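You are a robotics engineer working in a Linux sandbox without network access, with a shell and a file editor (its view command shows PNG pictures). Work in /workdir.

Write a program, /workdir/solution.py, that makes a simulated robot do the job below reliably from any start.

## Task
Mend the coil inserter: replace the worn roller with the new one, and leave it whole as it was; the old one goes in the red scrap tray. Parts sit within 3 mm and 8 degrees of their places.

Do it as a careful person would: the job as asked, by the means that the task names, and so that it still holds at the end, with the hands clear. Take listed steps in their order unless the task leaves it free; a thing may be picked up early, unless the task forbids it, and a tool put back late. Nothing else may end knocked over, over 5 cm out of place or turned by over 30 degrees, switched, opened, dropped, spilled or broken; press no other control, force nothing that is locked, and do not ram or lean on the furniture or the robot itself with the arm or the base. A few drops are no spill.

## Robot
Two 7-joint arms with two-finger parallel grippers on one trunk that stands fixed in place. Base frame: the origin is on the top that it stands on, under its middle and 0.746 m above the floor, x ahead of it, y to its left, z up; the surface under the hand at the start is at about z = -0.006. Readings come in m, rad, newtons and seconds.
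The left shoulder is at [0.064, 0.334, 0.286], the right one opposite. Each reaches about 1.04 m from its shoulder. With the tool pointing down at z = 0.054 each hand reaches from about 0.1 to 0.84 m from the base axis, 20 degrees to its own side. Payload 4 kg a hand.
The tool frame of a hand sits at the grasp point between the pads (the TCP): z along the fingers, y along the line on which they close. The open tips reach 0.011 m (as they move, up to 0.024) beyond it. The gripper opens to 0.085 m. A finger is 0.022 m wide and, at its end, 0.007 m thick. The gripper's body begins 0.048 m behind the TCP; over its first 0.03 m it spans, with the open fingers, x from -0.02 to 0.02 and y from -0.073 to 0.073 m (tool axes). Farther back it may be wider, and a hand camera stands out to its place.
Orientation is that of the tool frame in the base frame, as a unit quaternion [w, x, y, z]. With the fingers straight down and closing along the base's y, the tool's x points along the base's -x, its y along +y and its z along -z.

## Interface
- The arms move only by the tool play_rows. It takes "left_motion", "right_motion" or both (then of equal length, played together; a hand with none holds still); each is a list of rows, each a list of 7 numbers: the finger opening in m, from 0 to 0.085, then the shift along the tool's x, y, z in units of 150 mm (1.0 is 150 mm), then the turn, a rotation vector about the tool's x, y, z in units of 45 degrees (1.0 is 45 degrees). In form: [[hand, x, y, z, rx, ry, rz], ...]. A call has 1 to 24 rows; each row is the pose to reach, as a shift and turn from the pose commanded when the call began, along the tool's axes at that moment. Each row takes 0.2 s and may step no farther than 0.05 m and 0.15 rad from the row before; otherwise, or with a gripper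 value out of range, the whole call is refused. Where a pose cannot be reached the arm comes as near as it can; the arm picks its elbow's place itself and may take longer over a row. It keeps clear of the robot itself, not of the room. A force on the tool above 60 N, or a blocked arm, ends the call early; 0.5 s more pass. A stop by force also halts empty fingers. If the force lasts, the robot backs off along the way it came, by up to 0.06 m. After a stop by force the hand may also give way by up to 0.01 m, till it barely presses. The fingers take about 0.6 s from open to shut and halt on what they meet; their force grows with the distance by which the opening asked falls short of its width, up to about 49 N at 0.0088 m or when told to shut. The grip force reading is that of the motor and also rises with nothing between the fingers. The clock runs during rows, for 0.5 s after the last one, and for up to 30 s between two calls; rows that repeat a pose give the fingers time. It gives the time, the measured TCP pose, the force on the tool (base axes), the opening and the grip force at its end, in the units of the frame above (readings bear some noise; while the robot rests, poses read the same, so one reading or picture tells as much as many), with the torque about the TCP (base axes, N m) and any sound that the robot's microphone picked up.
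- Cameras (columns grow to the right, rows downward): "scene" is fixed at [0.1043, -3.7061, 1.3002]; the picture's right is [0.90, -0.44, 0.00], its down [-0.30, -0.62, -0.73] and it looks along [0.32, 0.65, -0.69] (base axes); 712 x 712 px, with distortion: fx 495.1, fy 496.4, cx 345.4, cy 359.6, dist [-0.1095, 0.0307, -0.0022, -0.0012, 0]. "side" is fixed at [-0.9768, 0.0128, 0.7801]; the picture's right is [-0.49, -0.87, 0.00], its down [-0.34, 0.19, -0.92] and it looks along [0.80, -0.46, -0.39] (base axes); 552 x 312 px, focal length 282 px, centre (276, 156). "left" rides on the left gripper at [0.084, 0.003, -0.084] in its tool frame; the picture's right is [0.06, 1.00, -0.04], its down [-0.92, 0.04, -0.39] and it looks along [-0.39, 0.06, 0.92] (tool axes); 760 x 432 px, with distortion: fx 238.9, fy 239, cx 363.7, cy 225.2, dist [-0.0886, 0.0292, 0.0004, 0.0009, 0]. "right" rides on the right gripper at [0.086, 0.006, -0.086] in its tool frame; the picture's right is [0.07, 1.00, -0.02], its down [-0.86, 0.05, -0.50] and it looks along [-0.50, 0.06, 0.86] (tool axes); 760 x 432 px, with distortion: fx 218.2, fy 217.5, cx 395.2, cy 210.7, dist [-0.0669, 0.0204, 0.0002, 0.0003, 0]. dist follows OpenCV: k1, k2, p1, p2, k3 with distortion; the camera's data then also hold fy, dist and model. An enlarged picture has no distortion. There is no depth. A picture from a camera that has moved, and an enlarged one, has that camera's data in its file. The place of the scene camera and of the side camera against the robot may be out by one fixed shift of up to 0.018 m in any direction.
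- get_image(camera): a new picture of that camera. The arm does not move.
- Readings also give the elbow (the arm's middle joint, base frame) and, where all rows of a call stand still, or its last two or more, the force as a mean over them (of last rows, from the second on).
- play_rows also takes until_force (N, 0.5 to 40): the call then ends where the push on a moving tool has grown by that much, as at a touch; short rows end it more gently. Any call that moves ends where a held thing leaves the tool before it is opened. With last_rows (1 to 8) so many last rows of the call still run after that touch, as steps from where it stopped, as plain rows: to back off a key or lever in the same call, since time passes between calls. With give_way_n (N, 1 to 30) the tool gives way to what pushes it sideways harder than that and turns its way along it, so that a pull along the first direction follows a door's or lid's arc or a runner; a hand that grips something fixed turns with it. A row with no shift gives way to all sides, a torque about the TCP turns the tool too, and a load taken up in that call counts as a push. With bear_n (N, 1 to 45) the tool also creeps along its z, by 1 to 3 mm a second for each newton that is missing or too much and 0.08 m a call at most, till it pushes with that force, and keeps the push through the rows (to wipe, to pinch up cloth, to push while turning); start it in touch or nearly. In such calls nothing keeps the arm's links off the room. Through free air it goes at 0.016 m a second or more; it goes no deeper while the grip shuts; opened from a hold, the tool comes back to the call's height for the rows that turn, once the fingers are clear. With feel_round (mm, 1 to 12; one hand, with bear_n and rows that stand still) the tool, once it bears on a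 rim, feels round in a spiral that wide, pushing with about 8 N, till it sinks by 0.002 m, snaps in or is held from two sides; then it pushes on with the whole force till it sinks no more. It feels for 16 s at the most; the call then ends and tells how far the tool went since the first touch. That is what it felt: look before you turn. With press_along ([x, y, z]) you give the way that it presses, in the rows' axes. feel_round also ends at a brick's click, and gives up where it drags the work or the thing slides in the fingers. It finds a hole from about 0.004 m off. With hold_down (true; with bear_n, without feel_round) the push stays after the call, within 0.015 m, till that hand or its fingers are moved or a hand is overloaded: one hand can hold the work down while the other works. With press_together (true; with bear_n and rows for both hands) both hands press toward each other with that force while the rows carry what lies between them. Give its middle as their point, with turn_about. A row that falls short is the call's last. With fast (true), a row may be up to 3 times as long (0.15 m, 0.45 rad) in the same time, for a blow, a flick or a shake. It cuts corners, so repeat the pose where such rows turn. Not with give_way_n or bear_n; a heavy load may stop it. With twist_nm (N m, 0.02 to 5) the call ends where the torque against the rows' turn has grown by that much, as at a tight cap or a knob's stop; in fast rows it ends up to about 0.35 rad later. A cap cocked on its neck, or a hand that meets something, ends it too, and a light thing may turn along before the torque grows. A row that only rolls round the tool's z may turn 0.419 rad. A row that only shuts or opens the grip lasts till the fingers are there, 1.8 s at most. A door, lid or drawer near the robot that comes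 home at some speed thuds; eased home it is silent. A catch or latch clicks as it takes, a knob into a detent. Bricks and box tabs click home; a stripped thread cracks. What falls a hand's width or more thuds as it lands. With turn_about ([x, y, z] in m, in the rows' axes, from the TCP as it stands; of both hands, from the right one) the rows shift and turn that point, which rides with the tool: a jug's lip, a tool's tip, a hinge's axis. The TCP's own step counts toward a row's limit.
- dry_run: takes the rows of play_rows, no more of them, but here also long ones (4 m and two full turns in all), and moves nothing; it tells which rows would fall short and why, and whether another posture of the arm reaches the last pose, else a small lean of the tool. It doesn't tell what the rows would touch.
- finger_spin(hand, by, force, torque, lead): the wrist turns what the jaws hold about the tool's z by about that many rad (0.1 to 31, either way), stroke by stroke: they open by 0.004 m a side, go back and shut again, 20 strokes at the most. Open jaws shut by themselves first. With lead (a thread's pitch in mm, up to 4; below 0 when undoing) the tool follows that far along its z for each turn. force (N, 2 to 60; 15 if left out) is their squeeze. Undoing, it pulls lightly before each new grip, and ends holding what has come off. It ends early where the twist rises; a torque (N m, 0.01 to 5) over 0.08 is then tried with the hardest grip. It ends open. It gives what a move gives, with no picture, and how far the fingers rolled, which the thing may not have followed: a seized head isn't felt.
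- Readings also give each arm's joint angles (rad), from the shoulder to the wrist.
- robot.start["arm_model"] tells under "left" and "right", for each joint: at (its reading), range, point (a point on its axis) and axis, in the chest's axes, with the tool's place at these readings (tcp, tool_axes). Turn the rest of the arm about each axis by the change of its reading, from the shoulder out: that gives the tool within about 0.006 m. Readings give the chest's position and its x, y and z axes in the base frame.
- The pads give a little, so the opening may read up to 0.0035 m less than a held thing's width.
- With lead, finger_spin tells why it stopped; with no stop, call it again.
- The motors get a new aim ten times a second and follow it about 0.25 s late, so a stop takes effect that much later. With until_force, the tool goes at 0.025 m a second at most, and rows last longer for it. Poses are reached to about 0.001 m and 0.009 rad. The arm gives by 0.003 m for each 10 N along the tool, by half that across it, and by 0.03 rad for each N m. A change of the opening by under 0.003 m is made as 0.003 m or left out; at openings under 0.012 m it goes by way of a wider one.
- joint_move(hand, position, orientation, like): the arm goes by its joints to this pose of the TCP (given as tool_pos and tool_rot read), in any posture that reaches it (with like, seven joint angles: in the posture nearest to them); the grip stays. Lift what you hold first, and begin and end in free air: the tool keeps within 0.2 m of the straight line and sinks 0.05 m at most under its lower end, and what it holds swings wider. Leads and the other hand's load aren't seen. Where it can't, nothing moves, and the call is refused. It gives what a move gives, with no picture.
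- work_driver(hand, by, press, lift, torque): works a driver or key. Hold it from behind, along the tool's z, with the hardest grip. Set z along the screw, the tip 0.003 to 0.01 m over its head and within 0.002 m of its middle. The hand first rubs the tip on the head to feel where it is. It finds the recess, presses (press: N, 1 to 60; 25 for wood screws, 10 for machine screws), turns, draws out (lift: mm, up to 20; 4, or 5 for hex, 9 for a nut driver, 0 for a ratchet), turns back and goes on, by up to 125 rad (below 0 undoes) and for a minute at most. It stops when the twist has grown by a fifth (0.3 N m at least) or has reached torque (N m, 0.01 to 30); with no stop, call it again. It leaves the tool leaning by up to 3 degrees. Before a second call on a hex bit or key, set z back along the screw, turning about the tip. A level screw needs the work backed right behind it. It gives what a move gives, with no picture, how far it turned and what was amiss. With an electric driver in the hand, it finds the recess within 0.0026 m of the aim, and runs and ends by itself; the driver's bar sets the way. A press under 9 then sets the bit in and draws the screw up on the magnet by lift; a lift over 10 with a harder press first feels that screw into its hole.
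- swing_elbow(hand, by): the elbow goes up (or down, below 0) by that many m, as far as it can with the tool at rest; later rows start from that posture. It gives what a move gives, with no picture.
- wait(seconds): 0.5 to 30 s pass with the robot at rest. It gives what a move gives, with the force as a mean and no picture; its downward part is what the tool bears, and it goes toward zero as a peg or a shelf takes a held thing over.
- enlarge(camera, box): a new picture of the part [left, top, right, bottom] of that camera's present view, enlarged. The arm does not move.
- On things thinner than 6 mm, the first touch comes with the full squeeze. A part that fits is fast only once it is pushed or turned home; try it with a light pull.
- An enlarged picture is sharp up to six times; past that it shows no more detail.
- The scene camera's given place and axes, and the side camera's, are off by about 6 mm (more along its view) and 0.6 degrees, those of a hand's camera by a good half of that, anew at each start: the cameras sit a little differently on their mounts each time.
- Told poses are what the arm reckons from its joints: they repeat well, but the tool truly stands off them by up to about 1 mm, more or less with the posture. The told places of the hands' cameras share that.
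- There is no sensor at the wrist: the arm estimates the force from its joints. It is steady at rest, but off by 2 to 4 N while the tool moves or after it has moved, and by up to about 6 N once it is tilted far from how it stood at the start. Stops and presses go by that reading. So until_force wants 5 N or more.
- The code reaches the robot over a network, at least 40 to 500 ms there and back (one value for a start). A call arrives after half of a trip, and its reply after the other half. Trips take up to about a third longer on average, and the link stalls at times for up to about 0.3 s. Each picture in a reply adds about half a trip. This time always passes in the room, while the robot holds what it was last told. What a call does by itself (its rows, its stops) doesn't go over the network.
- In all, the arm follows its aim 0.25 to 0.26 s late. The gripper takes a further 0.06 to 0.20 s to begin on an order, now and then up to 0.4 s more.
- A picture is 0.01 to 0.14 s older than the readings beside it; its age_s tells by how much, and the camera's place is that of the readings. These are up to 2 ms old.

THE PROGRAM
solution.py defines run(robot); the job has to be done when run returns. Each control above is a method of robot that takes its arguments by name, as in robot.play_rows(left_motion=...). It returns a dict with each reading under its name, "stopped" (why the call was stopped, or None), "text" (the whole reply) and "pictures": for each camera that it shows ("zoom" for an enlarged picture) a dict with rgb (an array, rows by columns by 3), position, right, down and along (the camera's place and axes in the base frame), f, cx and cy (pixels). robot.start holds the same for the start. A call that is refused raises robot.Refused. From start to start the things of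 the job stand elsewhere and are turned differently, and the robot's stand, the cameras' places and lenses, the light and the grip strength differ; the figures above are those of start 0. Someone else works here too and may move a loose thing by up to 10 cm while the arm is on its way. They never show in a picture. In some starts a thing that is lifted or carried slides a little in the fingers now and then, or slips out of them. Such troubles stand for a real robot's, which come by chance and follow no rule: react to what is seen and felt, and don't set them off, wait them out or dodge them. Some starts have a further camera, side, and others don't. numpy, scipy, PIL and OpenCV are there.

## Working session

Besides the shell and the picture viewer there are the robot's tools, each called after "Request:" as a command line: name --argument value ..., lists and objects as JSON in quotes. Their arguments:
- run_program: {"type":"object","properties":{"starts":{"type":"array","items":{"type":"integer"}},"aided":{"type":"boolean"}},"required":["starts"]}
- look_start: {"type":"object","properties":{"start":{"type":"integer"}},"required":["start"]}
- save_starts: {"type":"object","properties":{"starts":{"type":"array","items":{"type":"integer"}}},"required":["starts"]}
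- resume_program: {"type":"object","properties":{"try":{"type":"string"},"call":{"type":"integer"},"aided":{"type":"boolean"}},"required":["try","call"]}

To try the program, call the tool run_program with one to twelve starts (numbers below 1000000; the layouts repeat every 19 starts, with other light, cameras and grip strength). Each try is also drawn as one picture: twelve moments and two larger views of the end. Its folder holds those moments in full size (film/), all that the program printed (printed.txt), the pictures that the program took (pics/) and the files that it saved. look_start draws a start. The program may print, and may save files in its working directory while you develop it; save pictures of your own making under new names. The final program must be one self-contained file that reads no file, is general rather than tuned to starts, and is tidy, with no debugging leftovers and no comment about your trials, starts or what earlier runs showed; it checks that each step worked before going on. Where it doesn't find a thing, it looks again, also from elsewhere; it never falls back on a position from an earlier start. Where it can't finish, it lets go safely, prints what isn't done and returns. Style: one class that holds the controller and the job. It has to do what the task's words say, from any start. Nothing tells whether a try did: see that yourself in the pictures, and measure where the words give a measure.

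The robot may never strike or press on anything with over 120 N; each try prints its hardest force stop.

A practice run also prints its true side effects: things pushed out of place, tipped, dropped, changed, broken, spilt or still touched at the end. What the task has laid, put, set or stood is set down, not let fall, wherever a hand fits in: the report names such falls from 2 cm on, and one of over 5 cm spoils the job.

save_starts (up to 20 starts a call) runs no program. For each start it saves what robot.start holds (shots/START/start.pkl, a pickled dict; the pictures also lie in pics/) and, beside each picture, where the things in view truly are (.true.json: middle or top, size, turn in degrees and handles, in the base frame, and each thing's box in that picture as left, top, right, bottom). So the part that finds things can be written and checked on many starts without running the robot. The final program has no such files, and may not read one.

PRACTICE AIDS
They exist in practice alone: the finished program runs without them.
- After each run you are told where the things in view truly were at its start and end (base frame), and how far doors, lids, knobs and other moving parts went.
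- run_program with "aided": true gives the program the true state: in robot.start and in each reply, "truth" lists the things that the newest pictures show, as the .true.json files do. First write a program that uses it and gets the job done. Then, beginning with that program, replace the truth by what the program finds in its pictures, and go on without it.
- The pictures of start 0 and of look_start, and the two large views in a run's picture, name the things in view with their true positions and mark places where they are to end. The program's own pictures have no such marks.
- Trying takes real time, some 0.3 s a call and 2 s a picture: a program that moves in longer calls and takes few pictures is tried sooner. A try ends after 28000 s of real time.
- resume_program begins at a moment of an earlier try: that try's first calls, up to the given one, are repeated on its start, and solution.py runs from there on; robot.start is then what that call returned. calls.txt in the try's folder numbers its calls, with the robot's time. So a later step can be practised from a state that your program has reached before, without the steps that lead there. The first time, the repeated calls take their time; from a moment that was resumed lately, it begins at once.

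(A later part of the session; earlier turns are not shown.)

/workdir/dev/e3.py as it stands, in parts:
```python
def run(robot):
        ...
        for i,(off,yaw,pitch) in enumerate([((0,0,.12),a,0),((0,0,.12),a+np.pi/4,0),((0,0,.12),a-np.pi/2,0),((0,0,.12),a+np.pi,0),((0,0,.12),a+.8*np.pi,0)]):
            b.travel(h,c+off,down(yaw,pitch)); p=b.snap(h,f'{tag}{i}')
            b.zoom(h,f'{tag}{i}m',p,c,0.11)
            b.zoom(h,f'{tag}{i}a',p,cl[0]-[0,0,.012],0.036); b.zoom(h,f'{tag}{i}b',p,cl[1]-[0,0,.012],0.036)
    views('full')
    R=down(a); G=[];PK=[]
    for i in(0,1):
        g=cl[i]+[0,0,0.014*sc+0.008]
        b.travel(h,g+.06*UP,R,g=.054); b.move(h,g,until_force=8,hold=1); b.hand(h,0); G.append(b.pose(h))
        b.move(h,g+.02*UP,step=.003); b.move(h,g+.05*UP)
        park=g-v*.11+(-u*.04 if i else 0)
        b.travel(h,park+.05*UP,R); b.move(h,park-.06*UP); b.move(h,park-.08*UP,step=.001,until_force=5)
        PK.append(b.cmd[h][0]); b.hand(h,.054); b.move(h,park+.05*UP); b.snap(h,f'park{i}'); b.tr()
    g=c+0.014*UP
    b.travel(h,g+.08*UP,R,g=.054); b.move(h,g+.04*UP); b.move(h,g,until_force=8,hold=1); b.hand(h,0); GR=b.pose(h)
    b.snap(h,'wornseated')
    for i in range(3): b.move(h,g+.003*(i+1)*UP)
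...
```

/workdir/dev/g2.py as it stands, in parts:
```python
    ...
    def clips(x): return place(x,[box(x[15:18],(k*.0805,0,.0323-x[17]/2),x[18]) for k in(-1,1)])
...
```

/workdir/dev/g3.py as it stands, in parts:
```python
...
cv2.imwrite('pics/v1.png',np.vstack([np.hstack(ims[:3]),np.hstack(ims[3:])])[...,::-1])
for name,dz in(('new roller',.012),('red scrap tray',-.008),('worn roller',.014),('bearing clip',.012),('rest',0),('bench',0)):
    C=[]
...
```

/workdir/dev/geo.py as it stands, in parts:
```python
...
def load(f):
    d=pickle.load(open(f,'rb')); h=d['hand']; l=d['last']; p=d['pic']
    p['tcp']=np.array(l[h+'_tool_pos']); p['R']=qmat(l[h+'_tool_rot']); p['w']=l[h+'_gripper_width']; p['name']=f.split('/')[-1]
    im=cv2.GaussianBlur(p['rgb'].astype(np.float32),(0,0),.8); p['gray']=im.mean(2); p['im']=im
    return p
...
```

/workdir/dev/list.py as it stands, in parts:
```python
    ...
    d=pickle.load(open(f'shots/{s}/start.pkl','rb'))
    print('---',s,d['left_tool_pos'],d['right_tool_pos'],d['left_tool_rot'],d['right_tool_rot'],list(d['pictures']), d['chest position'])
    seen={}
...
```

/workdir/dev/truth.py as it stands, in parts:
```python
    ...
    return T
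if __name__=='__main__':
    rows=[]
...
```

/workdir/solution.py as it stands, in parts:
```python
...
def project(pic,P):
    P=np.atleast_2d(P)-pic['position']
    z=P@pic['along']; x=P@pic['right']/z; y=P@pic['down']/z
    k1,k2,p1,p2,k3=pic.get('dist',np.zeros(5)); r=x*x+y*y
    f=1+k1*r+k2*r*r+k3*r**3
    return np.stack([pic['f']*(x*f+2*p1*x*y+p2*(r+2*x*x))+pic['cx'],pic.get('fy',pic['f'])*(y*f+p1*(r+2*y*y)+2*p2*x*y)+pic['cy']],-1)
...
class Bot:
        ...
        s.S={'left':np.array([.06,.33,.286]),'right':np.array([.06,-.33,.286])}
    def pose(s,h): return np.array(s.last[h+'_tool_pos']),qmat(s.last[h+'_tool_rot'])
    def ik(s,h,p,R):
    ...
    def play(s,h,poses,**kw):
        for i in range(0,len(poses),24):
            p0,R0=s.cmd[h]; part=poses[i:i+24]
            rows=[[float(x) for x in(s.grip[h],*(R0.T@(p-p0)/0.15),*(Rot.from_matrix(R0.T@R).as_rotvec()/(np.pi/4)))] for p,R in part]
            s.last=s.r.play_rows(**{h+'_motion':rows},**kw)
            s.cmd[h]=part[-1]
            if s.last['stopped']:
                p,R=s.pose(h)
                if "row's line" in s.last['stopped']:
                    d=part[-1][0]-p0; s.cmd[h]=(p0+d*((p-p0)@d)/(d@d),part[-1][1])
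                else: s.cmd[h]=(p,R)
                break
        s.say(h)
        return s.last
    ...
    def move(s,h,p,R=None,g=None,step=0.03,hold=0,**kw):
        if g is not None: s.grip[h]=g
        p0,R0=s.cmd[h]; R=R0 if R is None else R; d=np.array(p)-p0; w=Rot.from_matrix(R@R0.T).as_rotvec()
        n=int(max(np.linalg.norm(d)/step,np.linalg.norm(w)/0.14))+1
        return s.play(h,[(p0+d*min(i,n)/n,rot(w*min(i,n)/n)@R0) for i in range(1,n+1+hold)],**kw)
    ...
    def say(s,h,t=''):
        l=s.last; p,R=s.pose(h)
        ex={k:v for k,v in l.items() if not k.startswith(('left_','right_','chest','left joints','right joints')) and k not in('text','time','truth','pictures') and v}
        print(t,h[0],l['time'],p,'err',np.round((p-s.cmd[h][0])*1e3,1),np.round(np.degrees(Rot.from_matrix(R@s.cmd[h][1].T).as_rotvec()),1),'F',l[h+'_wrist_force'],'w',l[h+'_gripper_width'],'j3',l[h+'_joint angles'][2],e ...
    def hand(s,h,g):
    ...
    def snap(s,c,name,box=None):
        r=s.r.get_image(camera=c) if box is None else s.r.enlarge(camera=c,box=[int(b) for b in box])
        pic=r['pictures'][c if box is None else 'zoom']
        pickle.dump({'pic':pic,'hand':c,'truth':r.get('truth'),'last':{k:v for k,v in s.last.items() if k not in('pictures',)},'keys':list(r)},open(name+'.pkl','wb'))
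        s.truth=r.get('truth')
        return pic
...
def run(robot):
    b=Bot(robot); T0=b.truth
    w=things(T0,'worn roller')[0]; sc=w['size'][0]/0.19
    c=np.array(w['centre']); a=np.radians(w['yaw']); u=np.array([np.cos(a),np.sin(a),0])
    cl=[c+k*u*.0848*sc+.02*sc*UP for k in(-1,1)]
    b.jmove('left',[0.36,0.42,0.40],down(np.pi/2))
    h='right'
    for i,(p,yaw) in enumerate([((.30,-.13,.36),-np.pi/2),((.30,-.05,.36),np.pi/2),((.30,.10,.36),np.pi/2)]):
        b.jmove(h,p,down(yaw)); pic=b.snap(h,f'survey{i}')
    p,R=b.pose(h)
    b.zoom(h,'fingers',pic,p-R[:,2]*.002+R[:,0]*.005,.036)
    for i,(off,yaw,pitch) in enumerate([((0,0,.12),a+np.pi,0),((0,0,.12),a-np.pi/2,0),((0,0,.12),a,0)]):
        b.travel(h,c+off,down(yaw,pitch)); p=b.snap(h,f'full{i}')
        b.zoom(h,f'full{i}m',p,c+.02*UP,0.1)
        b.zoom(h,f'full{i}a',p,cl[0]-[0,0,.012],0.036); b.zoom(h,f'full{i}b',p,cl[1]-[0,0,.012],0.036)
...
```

View /workdir/pics/v1.png

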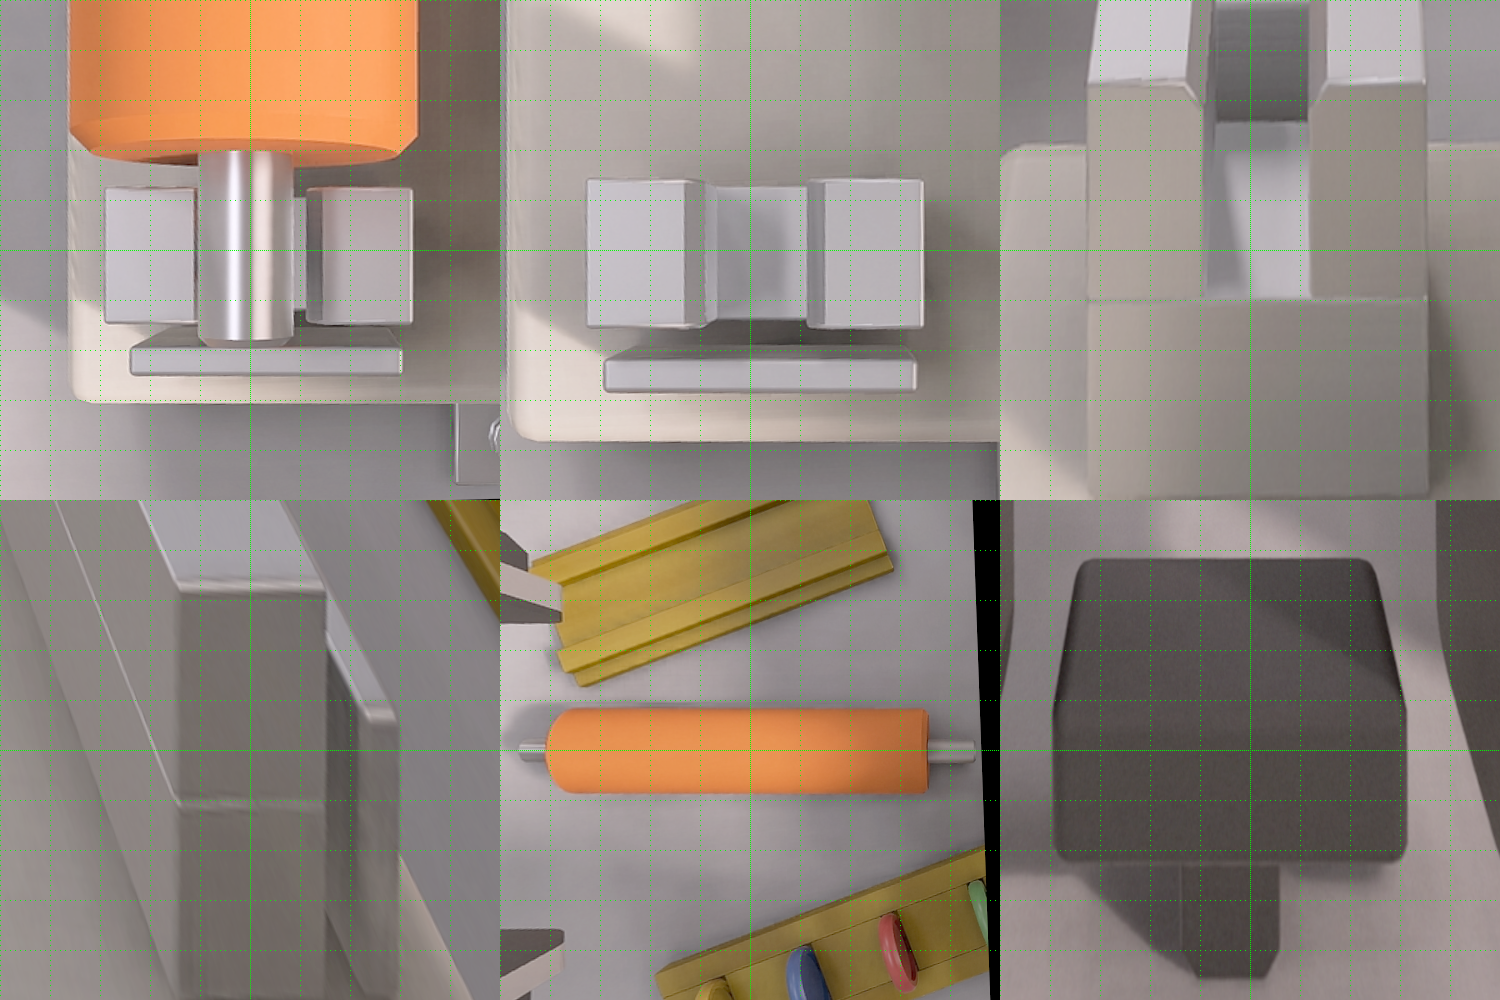

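```bash
cd /workdir; cat > dev/main.py <<'E'
"""Replace the worn roller of the coil inserter.

The two bearing clips are pulled and stood on the bench, the worn roller is laid in the red
tray, the new one is lowered into the bearings and the clips are pressed home again. Things
are located by fitting their outlines to the edges in the hand cameras' pictures.

Lengths are in metres and angles in radians; poses are 4 x 4 matrices in the base frame.
"""
import itertools
from types import SimpleNamespace

import cv2
import numpy as np
from numpy.linalg import inv, norm
from scipy.ndimage import maximum_filter1d, uniform_filter1d
from scipy.spatial.transform import Rotation

OPEN = 0.085                    # widest finger opening
WRIST_REACH = (0.26, 0.72)      # usable distances from shoulder to wrist
SURVEY_HEIGHT = 0.37            # tool height that clears the leaflets
CARRY_HEIGHT = 0.165            # tool height at which a held part clears the inserter
TOUCH = 6                       # N, felt as contact
HARDEST_PUSH = 46               # N, on a clip
GOOD_FIT = 0.6                  # share of an outline that has to lie on edges
PLAN_STEP = 0.002               # pixel size of pictures redrawn as seen from above
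TRIES = 8


# ---------------------------------------------------------------------------- poses

def frame(shift=(0, 0, 0), turn=(0, 0, 0)):
    pose = np.eye(4)
    pose[:3, :3] = Rotation.from_rotvec(turn).as_matrix()
    pose[:3, 3] = shift
    return pose


def apply(pose, points):
    return np.asarray(points) @ pose[:3, :3].T + pose[:3, 3]


def raised(pose, height):
    return frame((0, 0, height)) @ pose


def heading(pose):
    return np.arctan2(pose[1, 0], pose[0, 0])


def distance(a, b):
    return norm(a[:3, 3] - b[:3, 3])


def angle(a, b):
    return np.arccos(np.clip((np.sum(a[:3, :3] * b[:3, :3]) - 1) / 2, -1, 1))


FINGERS_DOWN = frame(turn=(0, np.pi, 0))
HALF_TURN = frame(turn=(0, 0, np.pi))


def hand_pose(position, yaw, roll=0.0, pitch=0.0):
    """A tool pose with the fingers down, leaning by roll and by pitch about the closing line."""
    turn = Rotation.from_euler("ZXY", (yaw, roll, pitch)).as_rotvec()
    return frame(position, turn) @ FINGERS_DOWN


def hand_angles(pose):
    return Rotation.from_matrix((pose @ FINGERS_DOWN)[:3, :3]).as_euler("ZXY")


# ---------------------------------------------------------------------------- shapes
# A shape is a list of convex solids, each with the way it stands out from its background.
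# The inserter and its parts share one scale, which is measured. Its frame sits in the middle
# of the roller, with x along the roller and y toward the motor housing.

def block(size, centre=(0, 0, 0), radius=0.0):
    """Points that span a box, with its edges rounded to the radius."""
    signs = np.array(list(itertools.product((-1, 1), repeat=3)))
    if not radius:
        return signs * np.array(size) / 2 + centre
    octant = np.array([k for k in itertools.product(range(4), repeat=3) if sum(k) == 3])
    corner = np.array(size) / 2 - radius + radius * octant / norm(octant, axis=1)[:, None]
    return (signs[:, None] * corner).reshape(-1, 3) + centre


def rod(start, end, radius, chamfer):
    """Points that span a chamfered cylinder along x."""
    rings = ((start, radius - chamfer), (start + chamfer, radius),
             (end - chamfer, radius), (end, radius - chamfer))
    return np.array([(x, r * np.cos(a), r * np.sin(a))
                     for x, r in rings for a in np.arange(32) * np.pi / 16])


AXLE_HEIGHT = 0.066
DECK_HEIGHT = 0.038
ROLLER_RADIUS = 0.018
LEAFLET_LINE = 0.12             # the leaflets stand at least this far behind the roller
CLIP_SEATS = ((-0.085, 0, 0.026), (0.085, 0, 0.026))
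CAP = block((0.016, 0.036, 0.016), radius=0.002)
TONGUE = np.r_[block((0.016, 0.010, 0.012), (0, 0, -0.011)),
               block((0.016, 0.007, 0), (0, 0, -0.020))]
CLIP = [(CAP, "dark"), (TONGUE, "dark")]
SHAFTS = [(rod(x, x + 0.022, 0.005, 0.0008), "any") for x in (-0.095, 0.073)]
DRUM = rod(-0.075, 0.075, ROLLER_RADIUS, 0.0015)
VENTS = [(block((0.003, 0.019, 0), (0.0014 + 0.01 * k, 0.0595, 0.0287)), "dark")
         for k in range(-6, 7)]
PRONGS = [block((0.016, 0.0108, 0), (0, y, -0.008)) for y in (-0.0126, 0.0126)]
TRAY_SIZE = np.array((0.238, 0.091, 0.028))
TRAY_FLOOR = 0.004
TRAY = [(block(TRAY_SIZE, radius=0.002), "warm")]
# How a clip can rest: on its tongue, its side, its top, tongue and end, or its end.
CLIP_RESTS = [frame(turn=turn) for turn in
              ((0, 0, 0), (0, np.pi / 2, 0), (np.pi, 0, 0), (0.72, 0, 0), (np.pi / 2, 0, 0))]


def fingertip(opening):
    """How far the tips reach beyond the grasp point; they swing on links 57 mm long."""
    return np.sqrt(0.057 ** 2 - (opening / 2 - 0.005) ** 2) - 0.0322


def pad_shape(opening):
    """The rubber pads and the light edges of their backing plates, in the tool frame."""
    tip, shape = fingertip(opening), []
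    edge = [(0.006 + 0.005 * np.cos(a), tip - 0.005 + 0.005 * np.sin(a))
            for a in np.linspace(0, np.pi / 2, 7)] + [(0.011, tip - 0.0375)]
    for side in (-1, 1):
        face, joint, back = side * (opening / 2 + np.array((0.0003, 0.0018, 0.0068)))
        rubber = [(s * x, y, z) for x, z in edge for s in (-1, 1) for y in (face, joint)]
        plate = [(x, y, z) for x, z in edge if x > 0.009 for y in (joint, back)]
        shape += [(np.array(rubber), "dark"), (np.array(plate), "any")]
    return shape


def gripper_solids(opening):
    """Palm, fingers and finger links, in the tool frame."""
    tip, half = fingertip(opening), opening / 2
    solids = [block((0.08, 0.08, 0.02), (0, 0, -0.08))]
    for side in (-1, 1):
        solids.append(np.r_[block((0.024, 0.008, 0), (0, side * (half + 0.004), tip)),
                            block((0.024, 0.014, 0.03), (0, side * (half + 0.007), tip - 0.025))])
        solids.append(np.r_[block((0.04, 0.026, 0.012), (0, side * (half + 0.014), tip - 0.042)),
                            block((0.04, 0.066, 0.01), (0, side * 0.04, -0.075))])
    return solids


CAMERA_BODY = block((0.05, 0.06, 0.04), (0.088, 0, -0.095))


# ---------------------------------------------------------------------------- outline fitting

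def pinhole(view, points):
    local = (points - view.eye) @ view.axes
    return local[:, :2] / np.maximum(local[:, 2:], 1e-3)


def project(view, points):
    x, y = np.clip(pinhole(view, points), -4, 4).T
    k1, k2, p1, p2, k3 = view.dist
    r = x * x + y * y
    gain = 1 + r * (k1 + r * (k2 + r * k3))
    return np.c_[x * gain + 2 * p1 * x * y + p2 * (r + 2 * x * x),
                 y * gain + 2 * p2 * x * y + p1 * (r + 2 * y * y)] * view.focal + view.centre


def in_picture(view, pixels, border=3):
    return ((pixels > border) & (pixels < view.extent - 1 - border)).all(axis=-1)


def sample(image, pixels):
    return cv2.remap(image, pixels.astype(np.float32), None, cv2.INTER_LINEAR)


def silhouette(view, solid):
    """The outline of a convex solid: corner indices, corners, side lengths and side normals."""
    flat = (pinhole(view, solid) * view.focal).astype(np.float32)
    order = cv2.convexHull(flat, returnPoints=False).ravel()
    sides = np.roll(flat[order], -1, axis=0) - flat[order]
    lengths = norm(sides, axis=1) + 1e-9
    return order, flat[order], lengths, sides[:, ::-1] * (1, -1) / lengths[:, None]


def outside(view, points, hull):
    """By how many pixels the points appear outside a silhouette."""
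    _, corners, _, normals = hull
    return ((pinhole(view, points) * view.focal) @ normals.T - (corners * normals).sum(1)).max(1)


def outline(view, solids, count=260):
    """Evenly spread marks on the visible outline of the solids, and the share that is visible.

    A mark is its solid's number, two vertex numbers and its place between these vertices.
    """
    hulls = [silhouette(view, solid) for solid in solids]
    spacing = max(1.5, sum(hull[2].sum() for hull in hulls) / count)
    marks, base = [], 0
    for number, (order, _, lengths, _) in enumerate(hulls):
        run = np.r_[0, np.cumsum(lengths)]
        along = np.arange((0.1 + 0.618 * number) % 1 * spacing, run[-1], spacing)
        side = np.searchsorted(run, along) - 1
        marks.append(np.c_[np.full(len(side), number), base + order[side],
                           base + np.roll(order, -1)[side], (along - run[side]) / lengths[side]])
        base += len(solids[number])
    marks = np.concatenate(marks)
    points = mark_points(marks, np.concatenate(solids))
    for number, hull in enumerate(hulls):
        keep = (marks[:, 0] == number) | (outside(view, points, hull) > -1)
        marks, points = marks[keep], points[keep]
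    seen = in_picture(view, project(view, points))
    for cover in view.covers:
        seen &= outside(view, points, silhouette(view, cover)) > 2
    return marks[seen], seen.sum() / max(len(seen), 1)


def mark_points(marks, vertices, nudge=0.0):
    first, second = vertices[marks[:, 1].astype(int)], vertices[marks[:, 2].astype(int)]
    return first + (marks[:, 3:] + nudge) * (second - first)


def edge_profiles(view, pixels, normals, tones, reach):
    """Edge strength along each normal, counting only edges that suit the mark's tone."""
    line = pixels[:, None] + np.arange(-reach, reach + 1)[:, None] * normals[:, None]
    dx, dy = sample(view.dx, line), sample(view.dy, line)
    nx, ny = normals.T[:, :, None, None]
    across, along = dx * nx + dy * ny, dy * nx - dx * ny
    strength = (norm(across, axis=2) - norm(along, axis=2)) / np.sqrt(3)
    for tone, mix in (("dark", np.ones(3) / 3), ("warm", np.array((-0.7, 0.45, 0.25)))):
        rows = tones == tone
        strength[rows] = across[rows] @ mix - np.abs(along[rows] @ mix)
    return np.maximum(strength, 0)


def edge_peaks(profiles):
    """The weight of each edge in the profiles and its exact offset from their middle."""
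    before, after = np.roll(profiles, 1, axis=1), np.roll(profiles, -1, axis=1)
    peak = (profiles >= maximum_filter1d(profiles, 5, axis=1)) & (profiles > 1)
    fraction = (after - before) / (2 * np.maximum(2 * profiles - before - after, 1e-6))
    offsets = np.arange(profiles.shape[1]) - profiles.shape[1] // 2 + np.clip(fraction, -0.5, 0.5)
    return peak * profiles / (profiles + 2.5), offsets


def best_step(weights, slopes):
    """The step within the unit box that puts most marks on edges, sought from coarse to fine."""
    random = np.random.default_rng(0)
    count, size = slopes.shape
    steps, cell = random.uniform(-1, 1, (8000, size)), 2 / 8000 ** (1 / size)
    reach, pixels = weights.shape[1] // 2, np.sqrt(np.mean(np.sum(slopes ** 2, axis=1)))
    while True:
        width = 2 * int(0.25 * cell * pixels) + 3
        spread = uniform_filter1d(maximum_filter1d(weights, width, axis=1), width, axis=1)
        at = np.clip(steps @ slopes.T + reach + 0.5, 0, 2 * reach).astype(int)
        score = spread[np.arange(count), at].mean(axis=1) - 0.02 * np.mean(steps ** 2, axis=1)
        steps = steps[np.argsort(-score)[:80]]
        if cell * pixels < 1.5:
            return steps[0]
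        near = np.repeat(steps, 30, axis=0)
        steps = np.r_[steps, np.clip(near + random.normal(0, cell / 2.5, near.shape), -1, 1)]
        cell /= 1.7


def polish(step, weights, offsets, slopes, slack):
    """Refine a step by robust least squares; also give the share of marks that are on edges."""
    rows = np.arange(len(slopes))
    for width in (2 * slack, 1.5 * slack, slack, slack):
        misses = offsets - (slopes @ step)[:, None]
        trust = weights * np.exp(-(misses / width[:, None]) ** 2)
        nearest = trust.argmax(axis=1)
        trust, miss = trust[rows, nearest], misses[rows, nearest]
        normal = slopes.T @ (slopes * trust[:, None]) + 4 * np.eye(len(step))
        step = step + np.linalg.solve(normal, slopes.T @ (trust * miss) - 4 * step)
    return step, np.mean((np.abs(miss) < slack) * np.minimum(weights[rows, nearest] / 0.45, 1))


def fit(views, shape, pose, size, shift, turn, grow=(), axes=None):
    """Fit a shape to the views' edges.

    It may shift and turn by as much as given, along its own axes or the given ones, and its
    size may change by each row of grow. The result holds its pose and size, the share of its
    outline that is visible and, as support, the share of that which lies on edges.
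    """
    to_own = np.eye(3) if axes is None else axes.T @ pose[:3, :3]
    freedom = np.zeros((6 + len(grow), 9))
    freedom[:3, :3], freedom[3:6, 3:6] = np.diag(shift) @ to_own, np.diag(turn) @ to_own
    freedom[6:, 6:] = np.reshape(grow, (-1, 3))
    freedom = freedom[freedom.any(axis=1)]
    points = np.concatenate([solid for solid, _ in shape])
    cuts = np.cumsum([len(solid) for solid, _ in shape])[:-1]
    tones = np.array([tone for _, tone in shape])

    def placed(change):
        return apply(pose @ frame(change[:3], change[3:6]), points * size * (1 + change[6:]))

    change = np.zeros(9)
    for moves in (freedom, freedom / 4):
        vertices = placed(change)
        outlines = [outline(view, np.split(vertices, cuts)) for view in views]
        if min(len(marks) for marks, _ in outlines) < 20:
            return SimpleNamespace(pose=pose, size=size, support=0.0, visible=0.0)
        slopes, slack, probes = [], [], []
        for view, (marks, _) in zip(views, outlines):
            spots = mark_points(marks, vertices)
            pixels = project(view, spots)
            sides = project(view, mark_points(marks, vertices, 0.01)) - pixels
            normals = sides[:, ::-1] * (1, -1) / (norm(sides, axis=1)[:, None] + 1e-12)
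            moved = [project(view, mark_points(marks, placed(change + m / 10))) for m in moves]
            slopes.append(10 * ((moved - pixels) * normals).sum(axis=2).T)
            slack.append(np.maximum(1.3, 0.0004 * view.focal[0] / norm(spots - view.eye, axis=1)))
            probes.append((view, pixels, normals, tones[marks[:, 0].astype(int)]))
        slopes = np.concatenate(slopes)
        reach = int(min(np.abs(slopes).sum(axis=1).max(), 200)) + 5
        weights, offsets = edge_peaks(np.concatenate([edge_profiles(*p, reach) for p in probes]))
        step, support = polish(best_step(weights, slopes), weights, offsets, slopes,
                               np.concatenate(slack))
        change = change + step @ moves
    return SimpleNamespace(pose=pose @ frame(change[:3], change[3:6]),
                           size=size * (1 + change[6:]), support=support,
                           visible=min(share for _, share in outlines))


# ---------------------------------------------------------------------------- searching

def plan_view(view, centre, radius):
    """The picture redrawn on the level plane through centre: image, validity and points."""
    ticks = np.arange(-radius, radius + PLAN_STEP / 2, PLAN_STEP)
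    grid = np.stack(np.meshgrid(ticks, ticks, 0), axis=-1)[:, :, 0] + centre
    pixels = project(view, grid.reshape(-1, 3)).reshape(len(ticks), -1, 2)
    valid = in_picture(view, pixels)
    for cover in view.covers:
        valid[valid] = outside(view, grid[valid], silhouette(view, cover)) > 2
    return sample(view.image, pixels) + 4, valid, grid


def patch(image, length, width, x=0.0, y=0.0):
    """At each pixel of a plan view, the mean over a rectangle that lies at x, y from it."""
    size = [2 * int(side / PLAN_STEP / 2) + 1 for side in (length, width)]
    return np.roll(cv2.blur(image, size), (-round(y / PLAN_STEP), -round(x / PLAN_STEP)), (0, 1))


def darkness(image):
    return -np.log(image.max(axis=-1) / 150)


def orangeness(image):
    red, green, blue = np.moveaxis(image, -1, 0)
    return np.minimum(red - green, 2 * (green - blue)) / (red / 2 + 100)


def redness(image):
    red, green, blue = np.moveaxis(image, -1, 0)
    return (red - green - np.abs(green - blue)) / red


def bar_score(length, width):
    """A detector for a bar along x that stands out on all four sides."""
    def score(image):
        thirds = [patch(image, length / 3, 0.8 * width, k * length / 3.3) for k in (-1, 0, 1)]
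        around = [patch(image, length, 0.008, y=s * (0.55 * width + 0.008)) for s in (-1, 1)]
        around += [patch(image, 0.008, width, s * (0.55 * length + 0.008)) for s in (-1, 1)]
        return np.min(thirds, axis=0) - (np.mean(around, axis=0) + np.max(around, axis=0)) / 2
    return score


def vent_score(image):
    """A detector for the row of vent slots along x."""
    phase = 2 * np.pi * np.arange(image.shape[1]) * PLAN_STEP / 0.01
    detail = image - patch(image, 0.01, 0)
    ripple = np.hypot(*(patch(detail * wave(phase), 0.04, 0.014) for wave in (np.cos, np.sin)))
    row = np.min([patch(ripple, 0, 0, x) for x in (-0.044, 0, 0.044)], axis=0)
    return row - np.mean([patch(ripple, 0.08, 0, y=y) for y in (-0.02, 0.02)], axis=0)


def scan(view, centre, radius, tint, score, count):
    """The level poses around centre at which a detector responds most, with its response."""
    image, valid, grid = plan_view(view, centre, radius)
    if not valid.any():
        return []
    tinted = tint(image)
    tinted = np.where(valid, tinted, np.median(tinted[valid])).astype(np.float32)
    degrees, scores = np.arange(0, 180, 5), []
    for degree in degrees:
        turn = cv2.getRotationMatrix2D(((len(grid) - 1) / 2,) * 2, float(degree), 1)
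        turned = cv2.warpAffine(tinted, turn, valid.shape, borderMode=cv2.BORDER_REPLICATE)
        scores.append(cv2.warpAffine(score(turned).astype(np.float32), turn, valid.shape,
                                     flags=cv2.INTER_LINEAR | cv2.WARP_INVERSE_MAP))
    yaws = np.radians(degrees)[np.argmax(scores, axis=0)]
    best = np.max(scores, axis=0) * valid * (norm(grid - centre, axis=2) < radius - 0.04)
    found = []
    while len(found) < count and best.max() > 0:
        at = np.unravel_index(best.argmax(), best.shape)
        found.append((frame(grid[at], (0, 0, yaws[at])), best[at]))
        best[norm(grid - grid[at], axis=2) < 0.035] = 0
    return found


# ---------------------------------------------------------------------------- the job

class RollerChange:
    """Drives one arm at a time through the repair.

    A step that goes wrong raises RuntimeError and is tried again from a fresh look;
    LookupError means that the job can't go on.
    """

    def __init__(self, robot):
        self.robot = robot
        self.state = robot.start
        self.arms = [self.make_arm(name) for name in ("left", "right")]
        self.arm = self.arms[0]
        self.sounds = []
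        self.dead_ends = []
        self.bench = 0.0
        self.machine = None
        self.scale = 1.0
        self.load = None
        self.in_hand = None
        self.clips = [self.make_part("bearing clip", CLIP, darkness, (0.03, 0.018), seat, True)
                      for seat in CLIP_SEATS]
        self.worn = self.make_part("worn roller", [(DRUM, "any")] + SHAFTS, darkness,
                                   (0.15, 0.036), (0, 0, 0), True)
        self.new = self.make_part("new roller", [(DRUM, "warm")] + SHAFTS, orangeness,
                                  (0.15, 0.036), (0, 0, 0), False)
        self.tray = self.make_part("scrap tray", TRAY, redness, TRAY_SIZE[:2], None, False)

    def make_arm(self, name):
        model = self.state["arm_model"][name]
        joints = np.array(model["point"] + [model["tcp"]])[[1, 3, 5, 7]]
        shoulder = joints[0] + self.state["chest position"]
        return SimpleNamespace(name=name, shoulder=shoulder, side=np.sign(shoulder[1]),
                               links=norm(np.diff(joints, axis=0), axis=1), aim=self.tool(name),
                               opening=OPEN, camera_error=np.zeros(3))

    @staticmethod
    def make_part(name, shape, tint, footprint, seat, seated):
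        return SimpleNamespace(name=name, shape=shape, tint=tint, footprint=footprint, seat=seat,
                               seated=seated, pose=None, size=np.ones(3), astray=not seated)

    # ------------------------------------------------------------------------ readings

    def reading(self, name):
        return self.state[f"{self.arm.name}_{name}"]

    def tool(self, name=None):
        name = name or self.arm.name
        turn = Rotation.from_quat(np.roll(self.state[name + "_tool_rot"], -1))
        return frame(self.state[name + "_tool_pos"], turn.as_rotvec())

    def seat(self, part):
        return self.machine @ frame(self.scale * np.array(part.seat))

    @staticmethod
    def solids(part, pose):
        return [apply(pose, solid * part.size) for solid, _ in part.shape]

    def resting(self, part, pose, floor):
        """The pose moved up or down till the part lies on a floor of that height."""
        return raised(pose, floor - np.concatenate(self.solids(part, pose))[:, 2].min())

    # ------------------------------------------------------------------------ reach

    @staticmethod
    def posture(arm, pose):
        """With the elbow up: the wrist's distance, the elbow's place and the wrist's angles."""
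        upper, fore, hand = arm.links
        wrist = pose[:3, 3] - hand * pose[:3, 2] - arm.shoulder
        reach, azimuth = norm(wrist), np.arctan2(wrist[1], wrist[0])
        bend = np.arccos(np.clip((reach ** 2 - upper ** 2 - fore ** 2) / (2 * upper * fore), -1, 1))
        lean = np.arccos(wrist[2] / reach) - np.arctan2(np.sin(bend), upper / fore + np.cos(bend))
        upper_arm, forearm = Rotation.from_euler(
            "ZY", ((azimuth, lean), (azimuth, lean + bend))).as_matrix()
        x, y, z = forearm[:, 2] @ pose[:3, :3]
        return SimpleNamespace(reach=reach, elbow=arm.shoulder + upper * upper_arm[:, 2],
                               flex=np.arccos(np.clip(z, -1, 1)), twist=np.arctan2(-y, x))

    def ground(self, points):
        """The height of whatever is known to stand under each point."""
        heights = np.full(len(points), self.bench)
        for centre in [arm.shoulder[:2] for arm in self.arms] + [np.zeros(2)]:
            heights[norm(points[:, :2] - centre, axis=1) < 0.075] = 0.3
        if self.machine is None:
            return heights
        x, y, _ = apply(inv(self.machine), points).T
        tops = [np.clip(3 * (y - LEAFLET_LINE), 0, 0.29)]
        for front, back, top in ((-0.035, 0.08, DECK_HEIGHT), (-0.016, 0.016, 0.1),
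                                 (0.046, 0.076, 0.09)):
            inside = (np.abs(x) < 0.11) & (y > front * self.scale) & (y < back * self.scale)
            tops.append(inside * top * self.scale)
        return np.maximum(heights, self.bench + np.max(tops, axis=0))

    def strain(self, arm, pose, opening=0.05):
        """How awkward a tool pose is for an arm; infinite if it is out of the question."""
        cost = np.arccos(np.clip(-pose[2, 2], -1, 1))
        for stop in (pose, raised(pose, max(0, self.bench + CARRY_HEIGHT - pose[2, 3]))):
            posture = self.posture(arm, stop)
            room = min(posture.reach - WRIST_REACH[0], WRIST_REACH[1] - posture.reach)
            if room < 0 or posture.flex > 1.95 or abs(posture.twist) > 2.7:
                return np.inf
            cost += 4 * max(0, 0.03 - room) + 0.3 * max(0, abs(posture.twist) - 2.1)
        if any(other is arm and distance(pose, end) < 0.03 and angle(pose, end) < 0.15
               for other, end in self.dead_ends):
            cost += 3
        points = apply(pose, np.concatenate(gripper_solids(opening) + [CAMERA_BODY]))
        cost += 100 * max(0, (self.ground(points) - points[:, 2]).max())
        turn = abs(posture.twist - self.posture(arm, arm.aim).twist)
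        return cost + (0.02 * turn if arm is self.arm else 0.15)

    def easiest(self, poses, arms=None):
        """The arm and the pose, of those given, with the least strain."""
        options = [(arm, pose) for arm in arms or [self.arm] for pose in poses]
        costs = [self.strain(*option) for option in options]
        if not np.isfinite(min(costs, default=np.inf)):
            raise RuntimeError("the place is out of reach")
        return options[np.argmin(costs)]

    # ------------------------------------------------------------------------ moving

    def drive(self, poses, until_force=None):
        """Play the poses, one a row. Tells whether a touch from below ended the move."""
        arm = self.arm
        options = {"until_force": until_force} if until_force else {}
        for first in range(0, len(poses), 24):
            steps = [inv(arm.aim) @ pose for pose in poses[first:first + 24]]
            rows = [np.r_[arm.opening, step[:3, 3] / 0.15,
                          Rotation.from_matrix(step[:3, :3]).as_rotvec() / (np.pi / 4)].tolist()
                    for step in steps]
            self.state = self.robot.play_rows(**{arm.name + "_motion": rows}, **options)
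            self.sounds.append(str(self.state.get("heard", "")))
            arm.aim, stopped = arm.aim @ steps[-1], self.state["stopped"]
            touched = bool(stopped) and "as was asked" in stopped
            if touched:
                arm.aim[2, 3] = self.tool()[2, 3]
            elif stopped:
                arm.aim = self.tool()
            if self.load and self.reading("gripper_width") < 0.008:
                self.lose_load()
            if touched:
                return True
            if stopped:
                raise RuntimeError(stopped)
        return False

    def lose_load(self):
        part, self.load = self.load, None
        part.pose, part.astray = self.tool() @ self.in_hand, True
        raise RuntimeError(f"the {part.name} is not in the fingers any more")

    def fingers(self, opening):
        self.arm.opening = min(float(opening), OPEN)
        self.drive([self.arm.aim])

    def rise(self, height, step=0.03):
        count = int(np.ceil(abs(height) / step))
        self.drive([raised(self.arm.aim, height * (k + 1) / count) for k in range(count)])

    def within_reach(self, pose):
        """The pose, moved level toward or away from the shoulder as far as the arm needs it."""
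        arm, pose = self.arm, pose.copy()
        tool = pose[:2, 3] - arm.shoulder[:2]
        pose[:2, 3] += tool * max(0, np.interp(pose[2, 3], (0.18, 0.3), (0, 0.21)) / norm(tool) - 1)
        wrist = pose[:3, 3] - arm.links[2] * pose[:3, 2] - arm.shoulder
        limits = np.sqrt(np.maximum(np.square(WRIST_REACH) - wrist[2] ** 2, 0))
        pose[:2, 3] += wrist[:2] * (np.clip(norm(wrist[:2]), *limits) / norm(wrist[:2]) - 1)
        return pose

    def route(self, goal):
        """Rows that go up, across and down to the goal, turning the way the wrist allows."""
        arm, ends = self.arm, []
        twists = (arm.side * self.reading("joint angles")[6], self.posture(arm, goal).twist)
        for pose, twist in zip((arm.aim, goal), twists):
            x, y, _ = pose[:3, 3] - arm.shoulder
            angles, expected = hand_angles(pose), np.arctan2(y, x) + np.pi - twist
            angles[0] += 2 * np.pi * np.round((expected - angles[0]) / (2 * np.pi))
            ends.append(np.r_[pose[:3, 3], angles])
        change = ends[1] - ends[0]
        if norm(change[:2]) + 0.1 * norm(change[3:]) > 0.06:
            level = max(ends[0][2], ends[1][2], self.bench + CARRY_HEIGHT)
            ends[1:1] = [np.r_[end[:2], level, end[3:]] for end in ends]
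        rows = [arm.aim]
        for start, end in zip(ends, ends[1:]):
            count = int(max(norm((end - start)[:3]) / 0.004, norm((end - start)[3:]) / 0.015))
            for way in np.linspace(start, end, count + 2)[1:]:
                pose = self.within_reach(hand_pose(way[:3], *way[3:]))
                if distance(pose, rows[-1]) > 0.03 or angle(pose, rows[-1]) > 0.12:
                    rows.append(pose)
            rows.append(pose)
        return rows[1:]

    def travel(self, goal):
        """Go to a pose through free air, keeping the elbow up and so away from the wall."""
        arm, rows = self.arm, self.route(goal)
        for first in range(0, len(rows), 24):
            self.drive(rows[first:first + 24])
            if distance(arm.aim, self.tool()) > 0.003 or angle(arm.aim, self.tool()) > 0.03:
                arm.aim = self.tool()
                self.dead_ends.append((arm, goal))
                raise RuntimeError("the arm fell short of its goal")
            if norm(self.reading("elbow") - self.posture(arm, arm.aim).elbow) > 0.1:
                self.state = self.robot.swing_elbow(hand=arm.name, by=0.2)

    def lower(self, goal, beyond):
        """Feel down toward the goal and a little beyond; tells how far above it the tool ends."""
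        for force in (TOUCH, TOUCH + 2):
            top = self.arm.aim[2, 3] - goal[2, 3]
            heights = np.r_[np.arange(top, 0.006, -0.005)[1:],
                            np.arange(min(top, 0.006), -beyond, -0.0015), -beyond, -beyond]
            touched = self.drive([raised(goal, height) for height in heights], force)
            gap = self.tool()[2, 3] - goal[2, 3]
            if not touched or gap < 0.001:
                break
        return gap

    def stand_by(self):
        """Fold the arm up by its shoulder, as far to its own side as the wall leaves room."""
        arm, spot = self.arm, None
        for azimuth in arm.side * np.radians(range(-20, 71, 10)):
            trial = arm.shoulder + 0.225 * np.array((np.cos(azimuth), np.sin(azimuth), 0))
            if spot is not None and (self.machine is None
                                     or apply(inv(self.machine), trial)[1] > 0.2):
                break
            spot, yaw = trial, azimuth + arm.side * np.pi / 2
        self.travel(hand_pose((*spot[:2], self.bench + SURVEY_HEIGHT), yaw))

    def switch_to(self, arm):
        if arm is not self.arm:
            self.stand_by()
            self.arm = arm

    # ------------------------------------------------------------------------ seeing

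    def make_view(self, picture):
        tool = self.tool()
        image = cv2.GaussianBlur(np.asarray(picture["rgb"], np.float32), (0, 0), 0.9)
        covers = gripper_solids(self.reading("gripper_width"))
        if self.load:
            covers += self.solids(self.load, self.in_hand)
        return SimpleNamespace(
            image=image, dx=cv2.Sobel(image, -1, 1, 0) / 8, dy=cv2.Sobel(image, -1, 0, 1) / 8,
            eye=picture["position"] + tool[:3, :3] @ self.arm.camera_error,
            axes=np.c_[picture["right"], picture["down"], picture["along"]],
            focal=np.array((picture["f"], picture.get("fy", picture["f"]))),
            centre=np.array((picture["cx"], picture["cy"])) - 0.5,
            dist=picture.get("dist", np.zeros(5)), extent=np.array(image.shape[1::-1]),
            covers=[apply(tool, cover) for cover in covers])

    def look(self, solids=None, margin=0.015):
        """A view from the working hand, enlarged to the given solids where that shows more."""
        name = self.arm.name
        if solids is not None:
            start = self.robot.start
            first = frame(start[name + "_tool_pos"],
                          Rotation.from_quat(np.roll(start[name + "_tool_rot"], -1)).as_rotvec())
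            lens = self.make_view(start["pictures"][name])
            lens.eye = start["pictures"][name]["position"] + first[:3, :3] @ self.arm.camera_error
            points = apply(first @ inv(self.tool()), np.concatenate(solids))
            pixels = project(lens, points)
            border = margin * lens.focal / np.median((points - lens.eye) @ lens.axes[:, 2])
            low = np.maximum(pixels.min(axis=0) - border, 0)
            high = np.minimum(pixels.max(axis=0) + border, lens.extent)
            if (high - low > 20).all() and (high - low < 0.75 * lens.extent).all():
                box = [int(side) for side in (*low, *high)]
                return self.make_view(self.robot.enlarge(camera=name, box=box)["pictures"]["zoom"])
        return self.make_view(self.robot.get_image(camera=name)["pictures"][name])

    def look_over(self, point, height):
        """Bring a hand camera to where it sees the point from above, and look."""
        depth = height + 0.08
        poses = [hand_pose((*point[:2], self.bench + height), yaw) @ frame((x, y, 0))
                 for yaw in np.arange(12) * np.pi / 6
                 for x, y in ((0, 0), (0, 0.4 * depth), (0, -0.4 * depth))]
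        arms = [self.arm] if self.load else self.arms
        straight = [pose for pose in poses[::3] if self.strain(self.arm, pose) < 0.5]
        arm, pose = self.easiest(straight or poses, arms)
        self.switch_to(arm)
        if not self.load:
            arm.opening = OPEN
        self.travel(pose)
        return self.look()

    def calibrate_camera(self):
        """Measure how far the camera sits off its told place, from the open fingers' pads."""
        shape = pad_shape(self.reading("gripper_width"))
        results = []
        for shift in ((0, 0, 0), (0.025, 0.025, 0.02), (0, -0.05, 0), (-0.025, 0.025, -0.02)):
            if any(shift):
                self.travel(frame(shift) @ self.arm.aim)
            tool = self.tool()
            view = self.look([apply(tool, solid) for solid, _ in shape], 0.01)
            view.covers = []
            found = fit([view], shape, tool, np.ones(3), (0.011,) * 3, (0, 0, 0))
            results.append((found.support, (inv(found.pose) @ tool)[:3, 3]))
            if found.support > 0.75:
                break
        support, error = max(results, key=lambda result: result[0])
        if support > 0.45:
            self.arm.camera_error = error

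    def machine_shape(self):
        shape = list(VENTS)
        for clip in self.clips:
            if clip.seated:
                shape.append((CAP + clip.seat, "dark"))
            else:
                shape += [(prong + clip.seat, "any") for prong in PRONGS]
        return shape

    def spot_machine(self):
        """Seek the vents below the hand, and confirm the inserter from a second place."""
        shape, views = self.machine_shape(), [self.look()]
        vents = np.concatenate([solid for solid, _ in VENTS]).mean(axis=0)
        centre = (*self.tool()[:2, 3], self.bench + AXLE_HEIGHT + vents[2])
        fits = [fit(views, shape, pose @ flip @ frame(-vents), np.ones(3),
                    (0.018, 0.01, 0), (0, 0, 0.09), [(0.11,) * 3])
                for pose, _ in scan(views[0], centre, 0.4, darkness, vent_score, 3)
                for flip in (frame(), HALF_TURN)]
        found = max(fits, key=lambda one: one.support * one.visible, default=None)
        if found is None or found.support < 0.45:
            return None
        self.travel(frame((-0.03, -0.09, 0)) @ self.arm.aim)
        views.append(self.look([apply(found.pose, solid) for solid, _ in shape], 0.03))
        ray = (found.pose[:3, 3] - views[0].eye) / norm(found.pose[:3, 3] - views[0].eye)
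        depth = norm(found.pose[:3, 3] - views[0].eye)
        fits = [fit(views, shape, frame(ray * extra) @ found.pose, found.size * (1 + extra / depth),
                    (0.004, 0.004, 0.01), (0, 0, 0.02), [(0.03,) * 3])
                for extra in (-0.015, 0, 0.015)]
        found = max(fits, key=lambda one: one.support)
        return found if found.support > GOOD_FIT else None

    def find_machine(self):
        """Locate the inserter from high up, then measure its pose and scale from two near views."""
        for x, y in ((0.32, -0.06), (0.32, -0.2), (0.4, -0.02), (0.34, -0.36), (0.24, -0.04)):
            self.travel(hand_pose((x, y, SURVEY_HEIGHT), -np.pi / 2))
            found = self.spot_machine()
            if found is None:
                continue
            shape, views = self.machine_shape(), []
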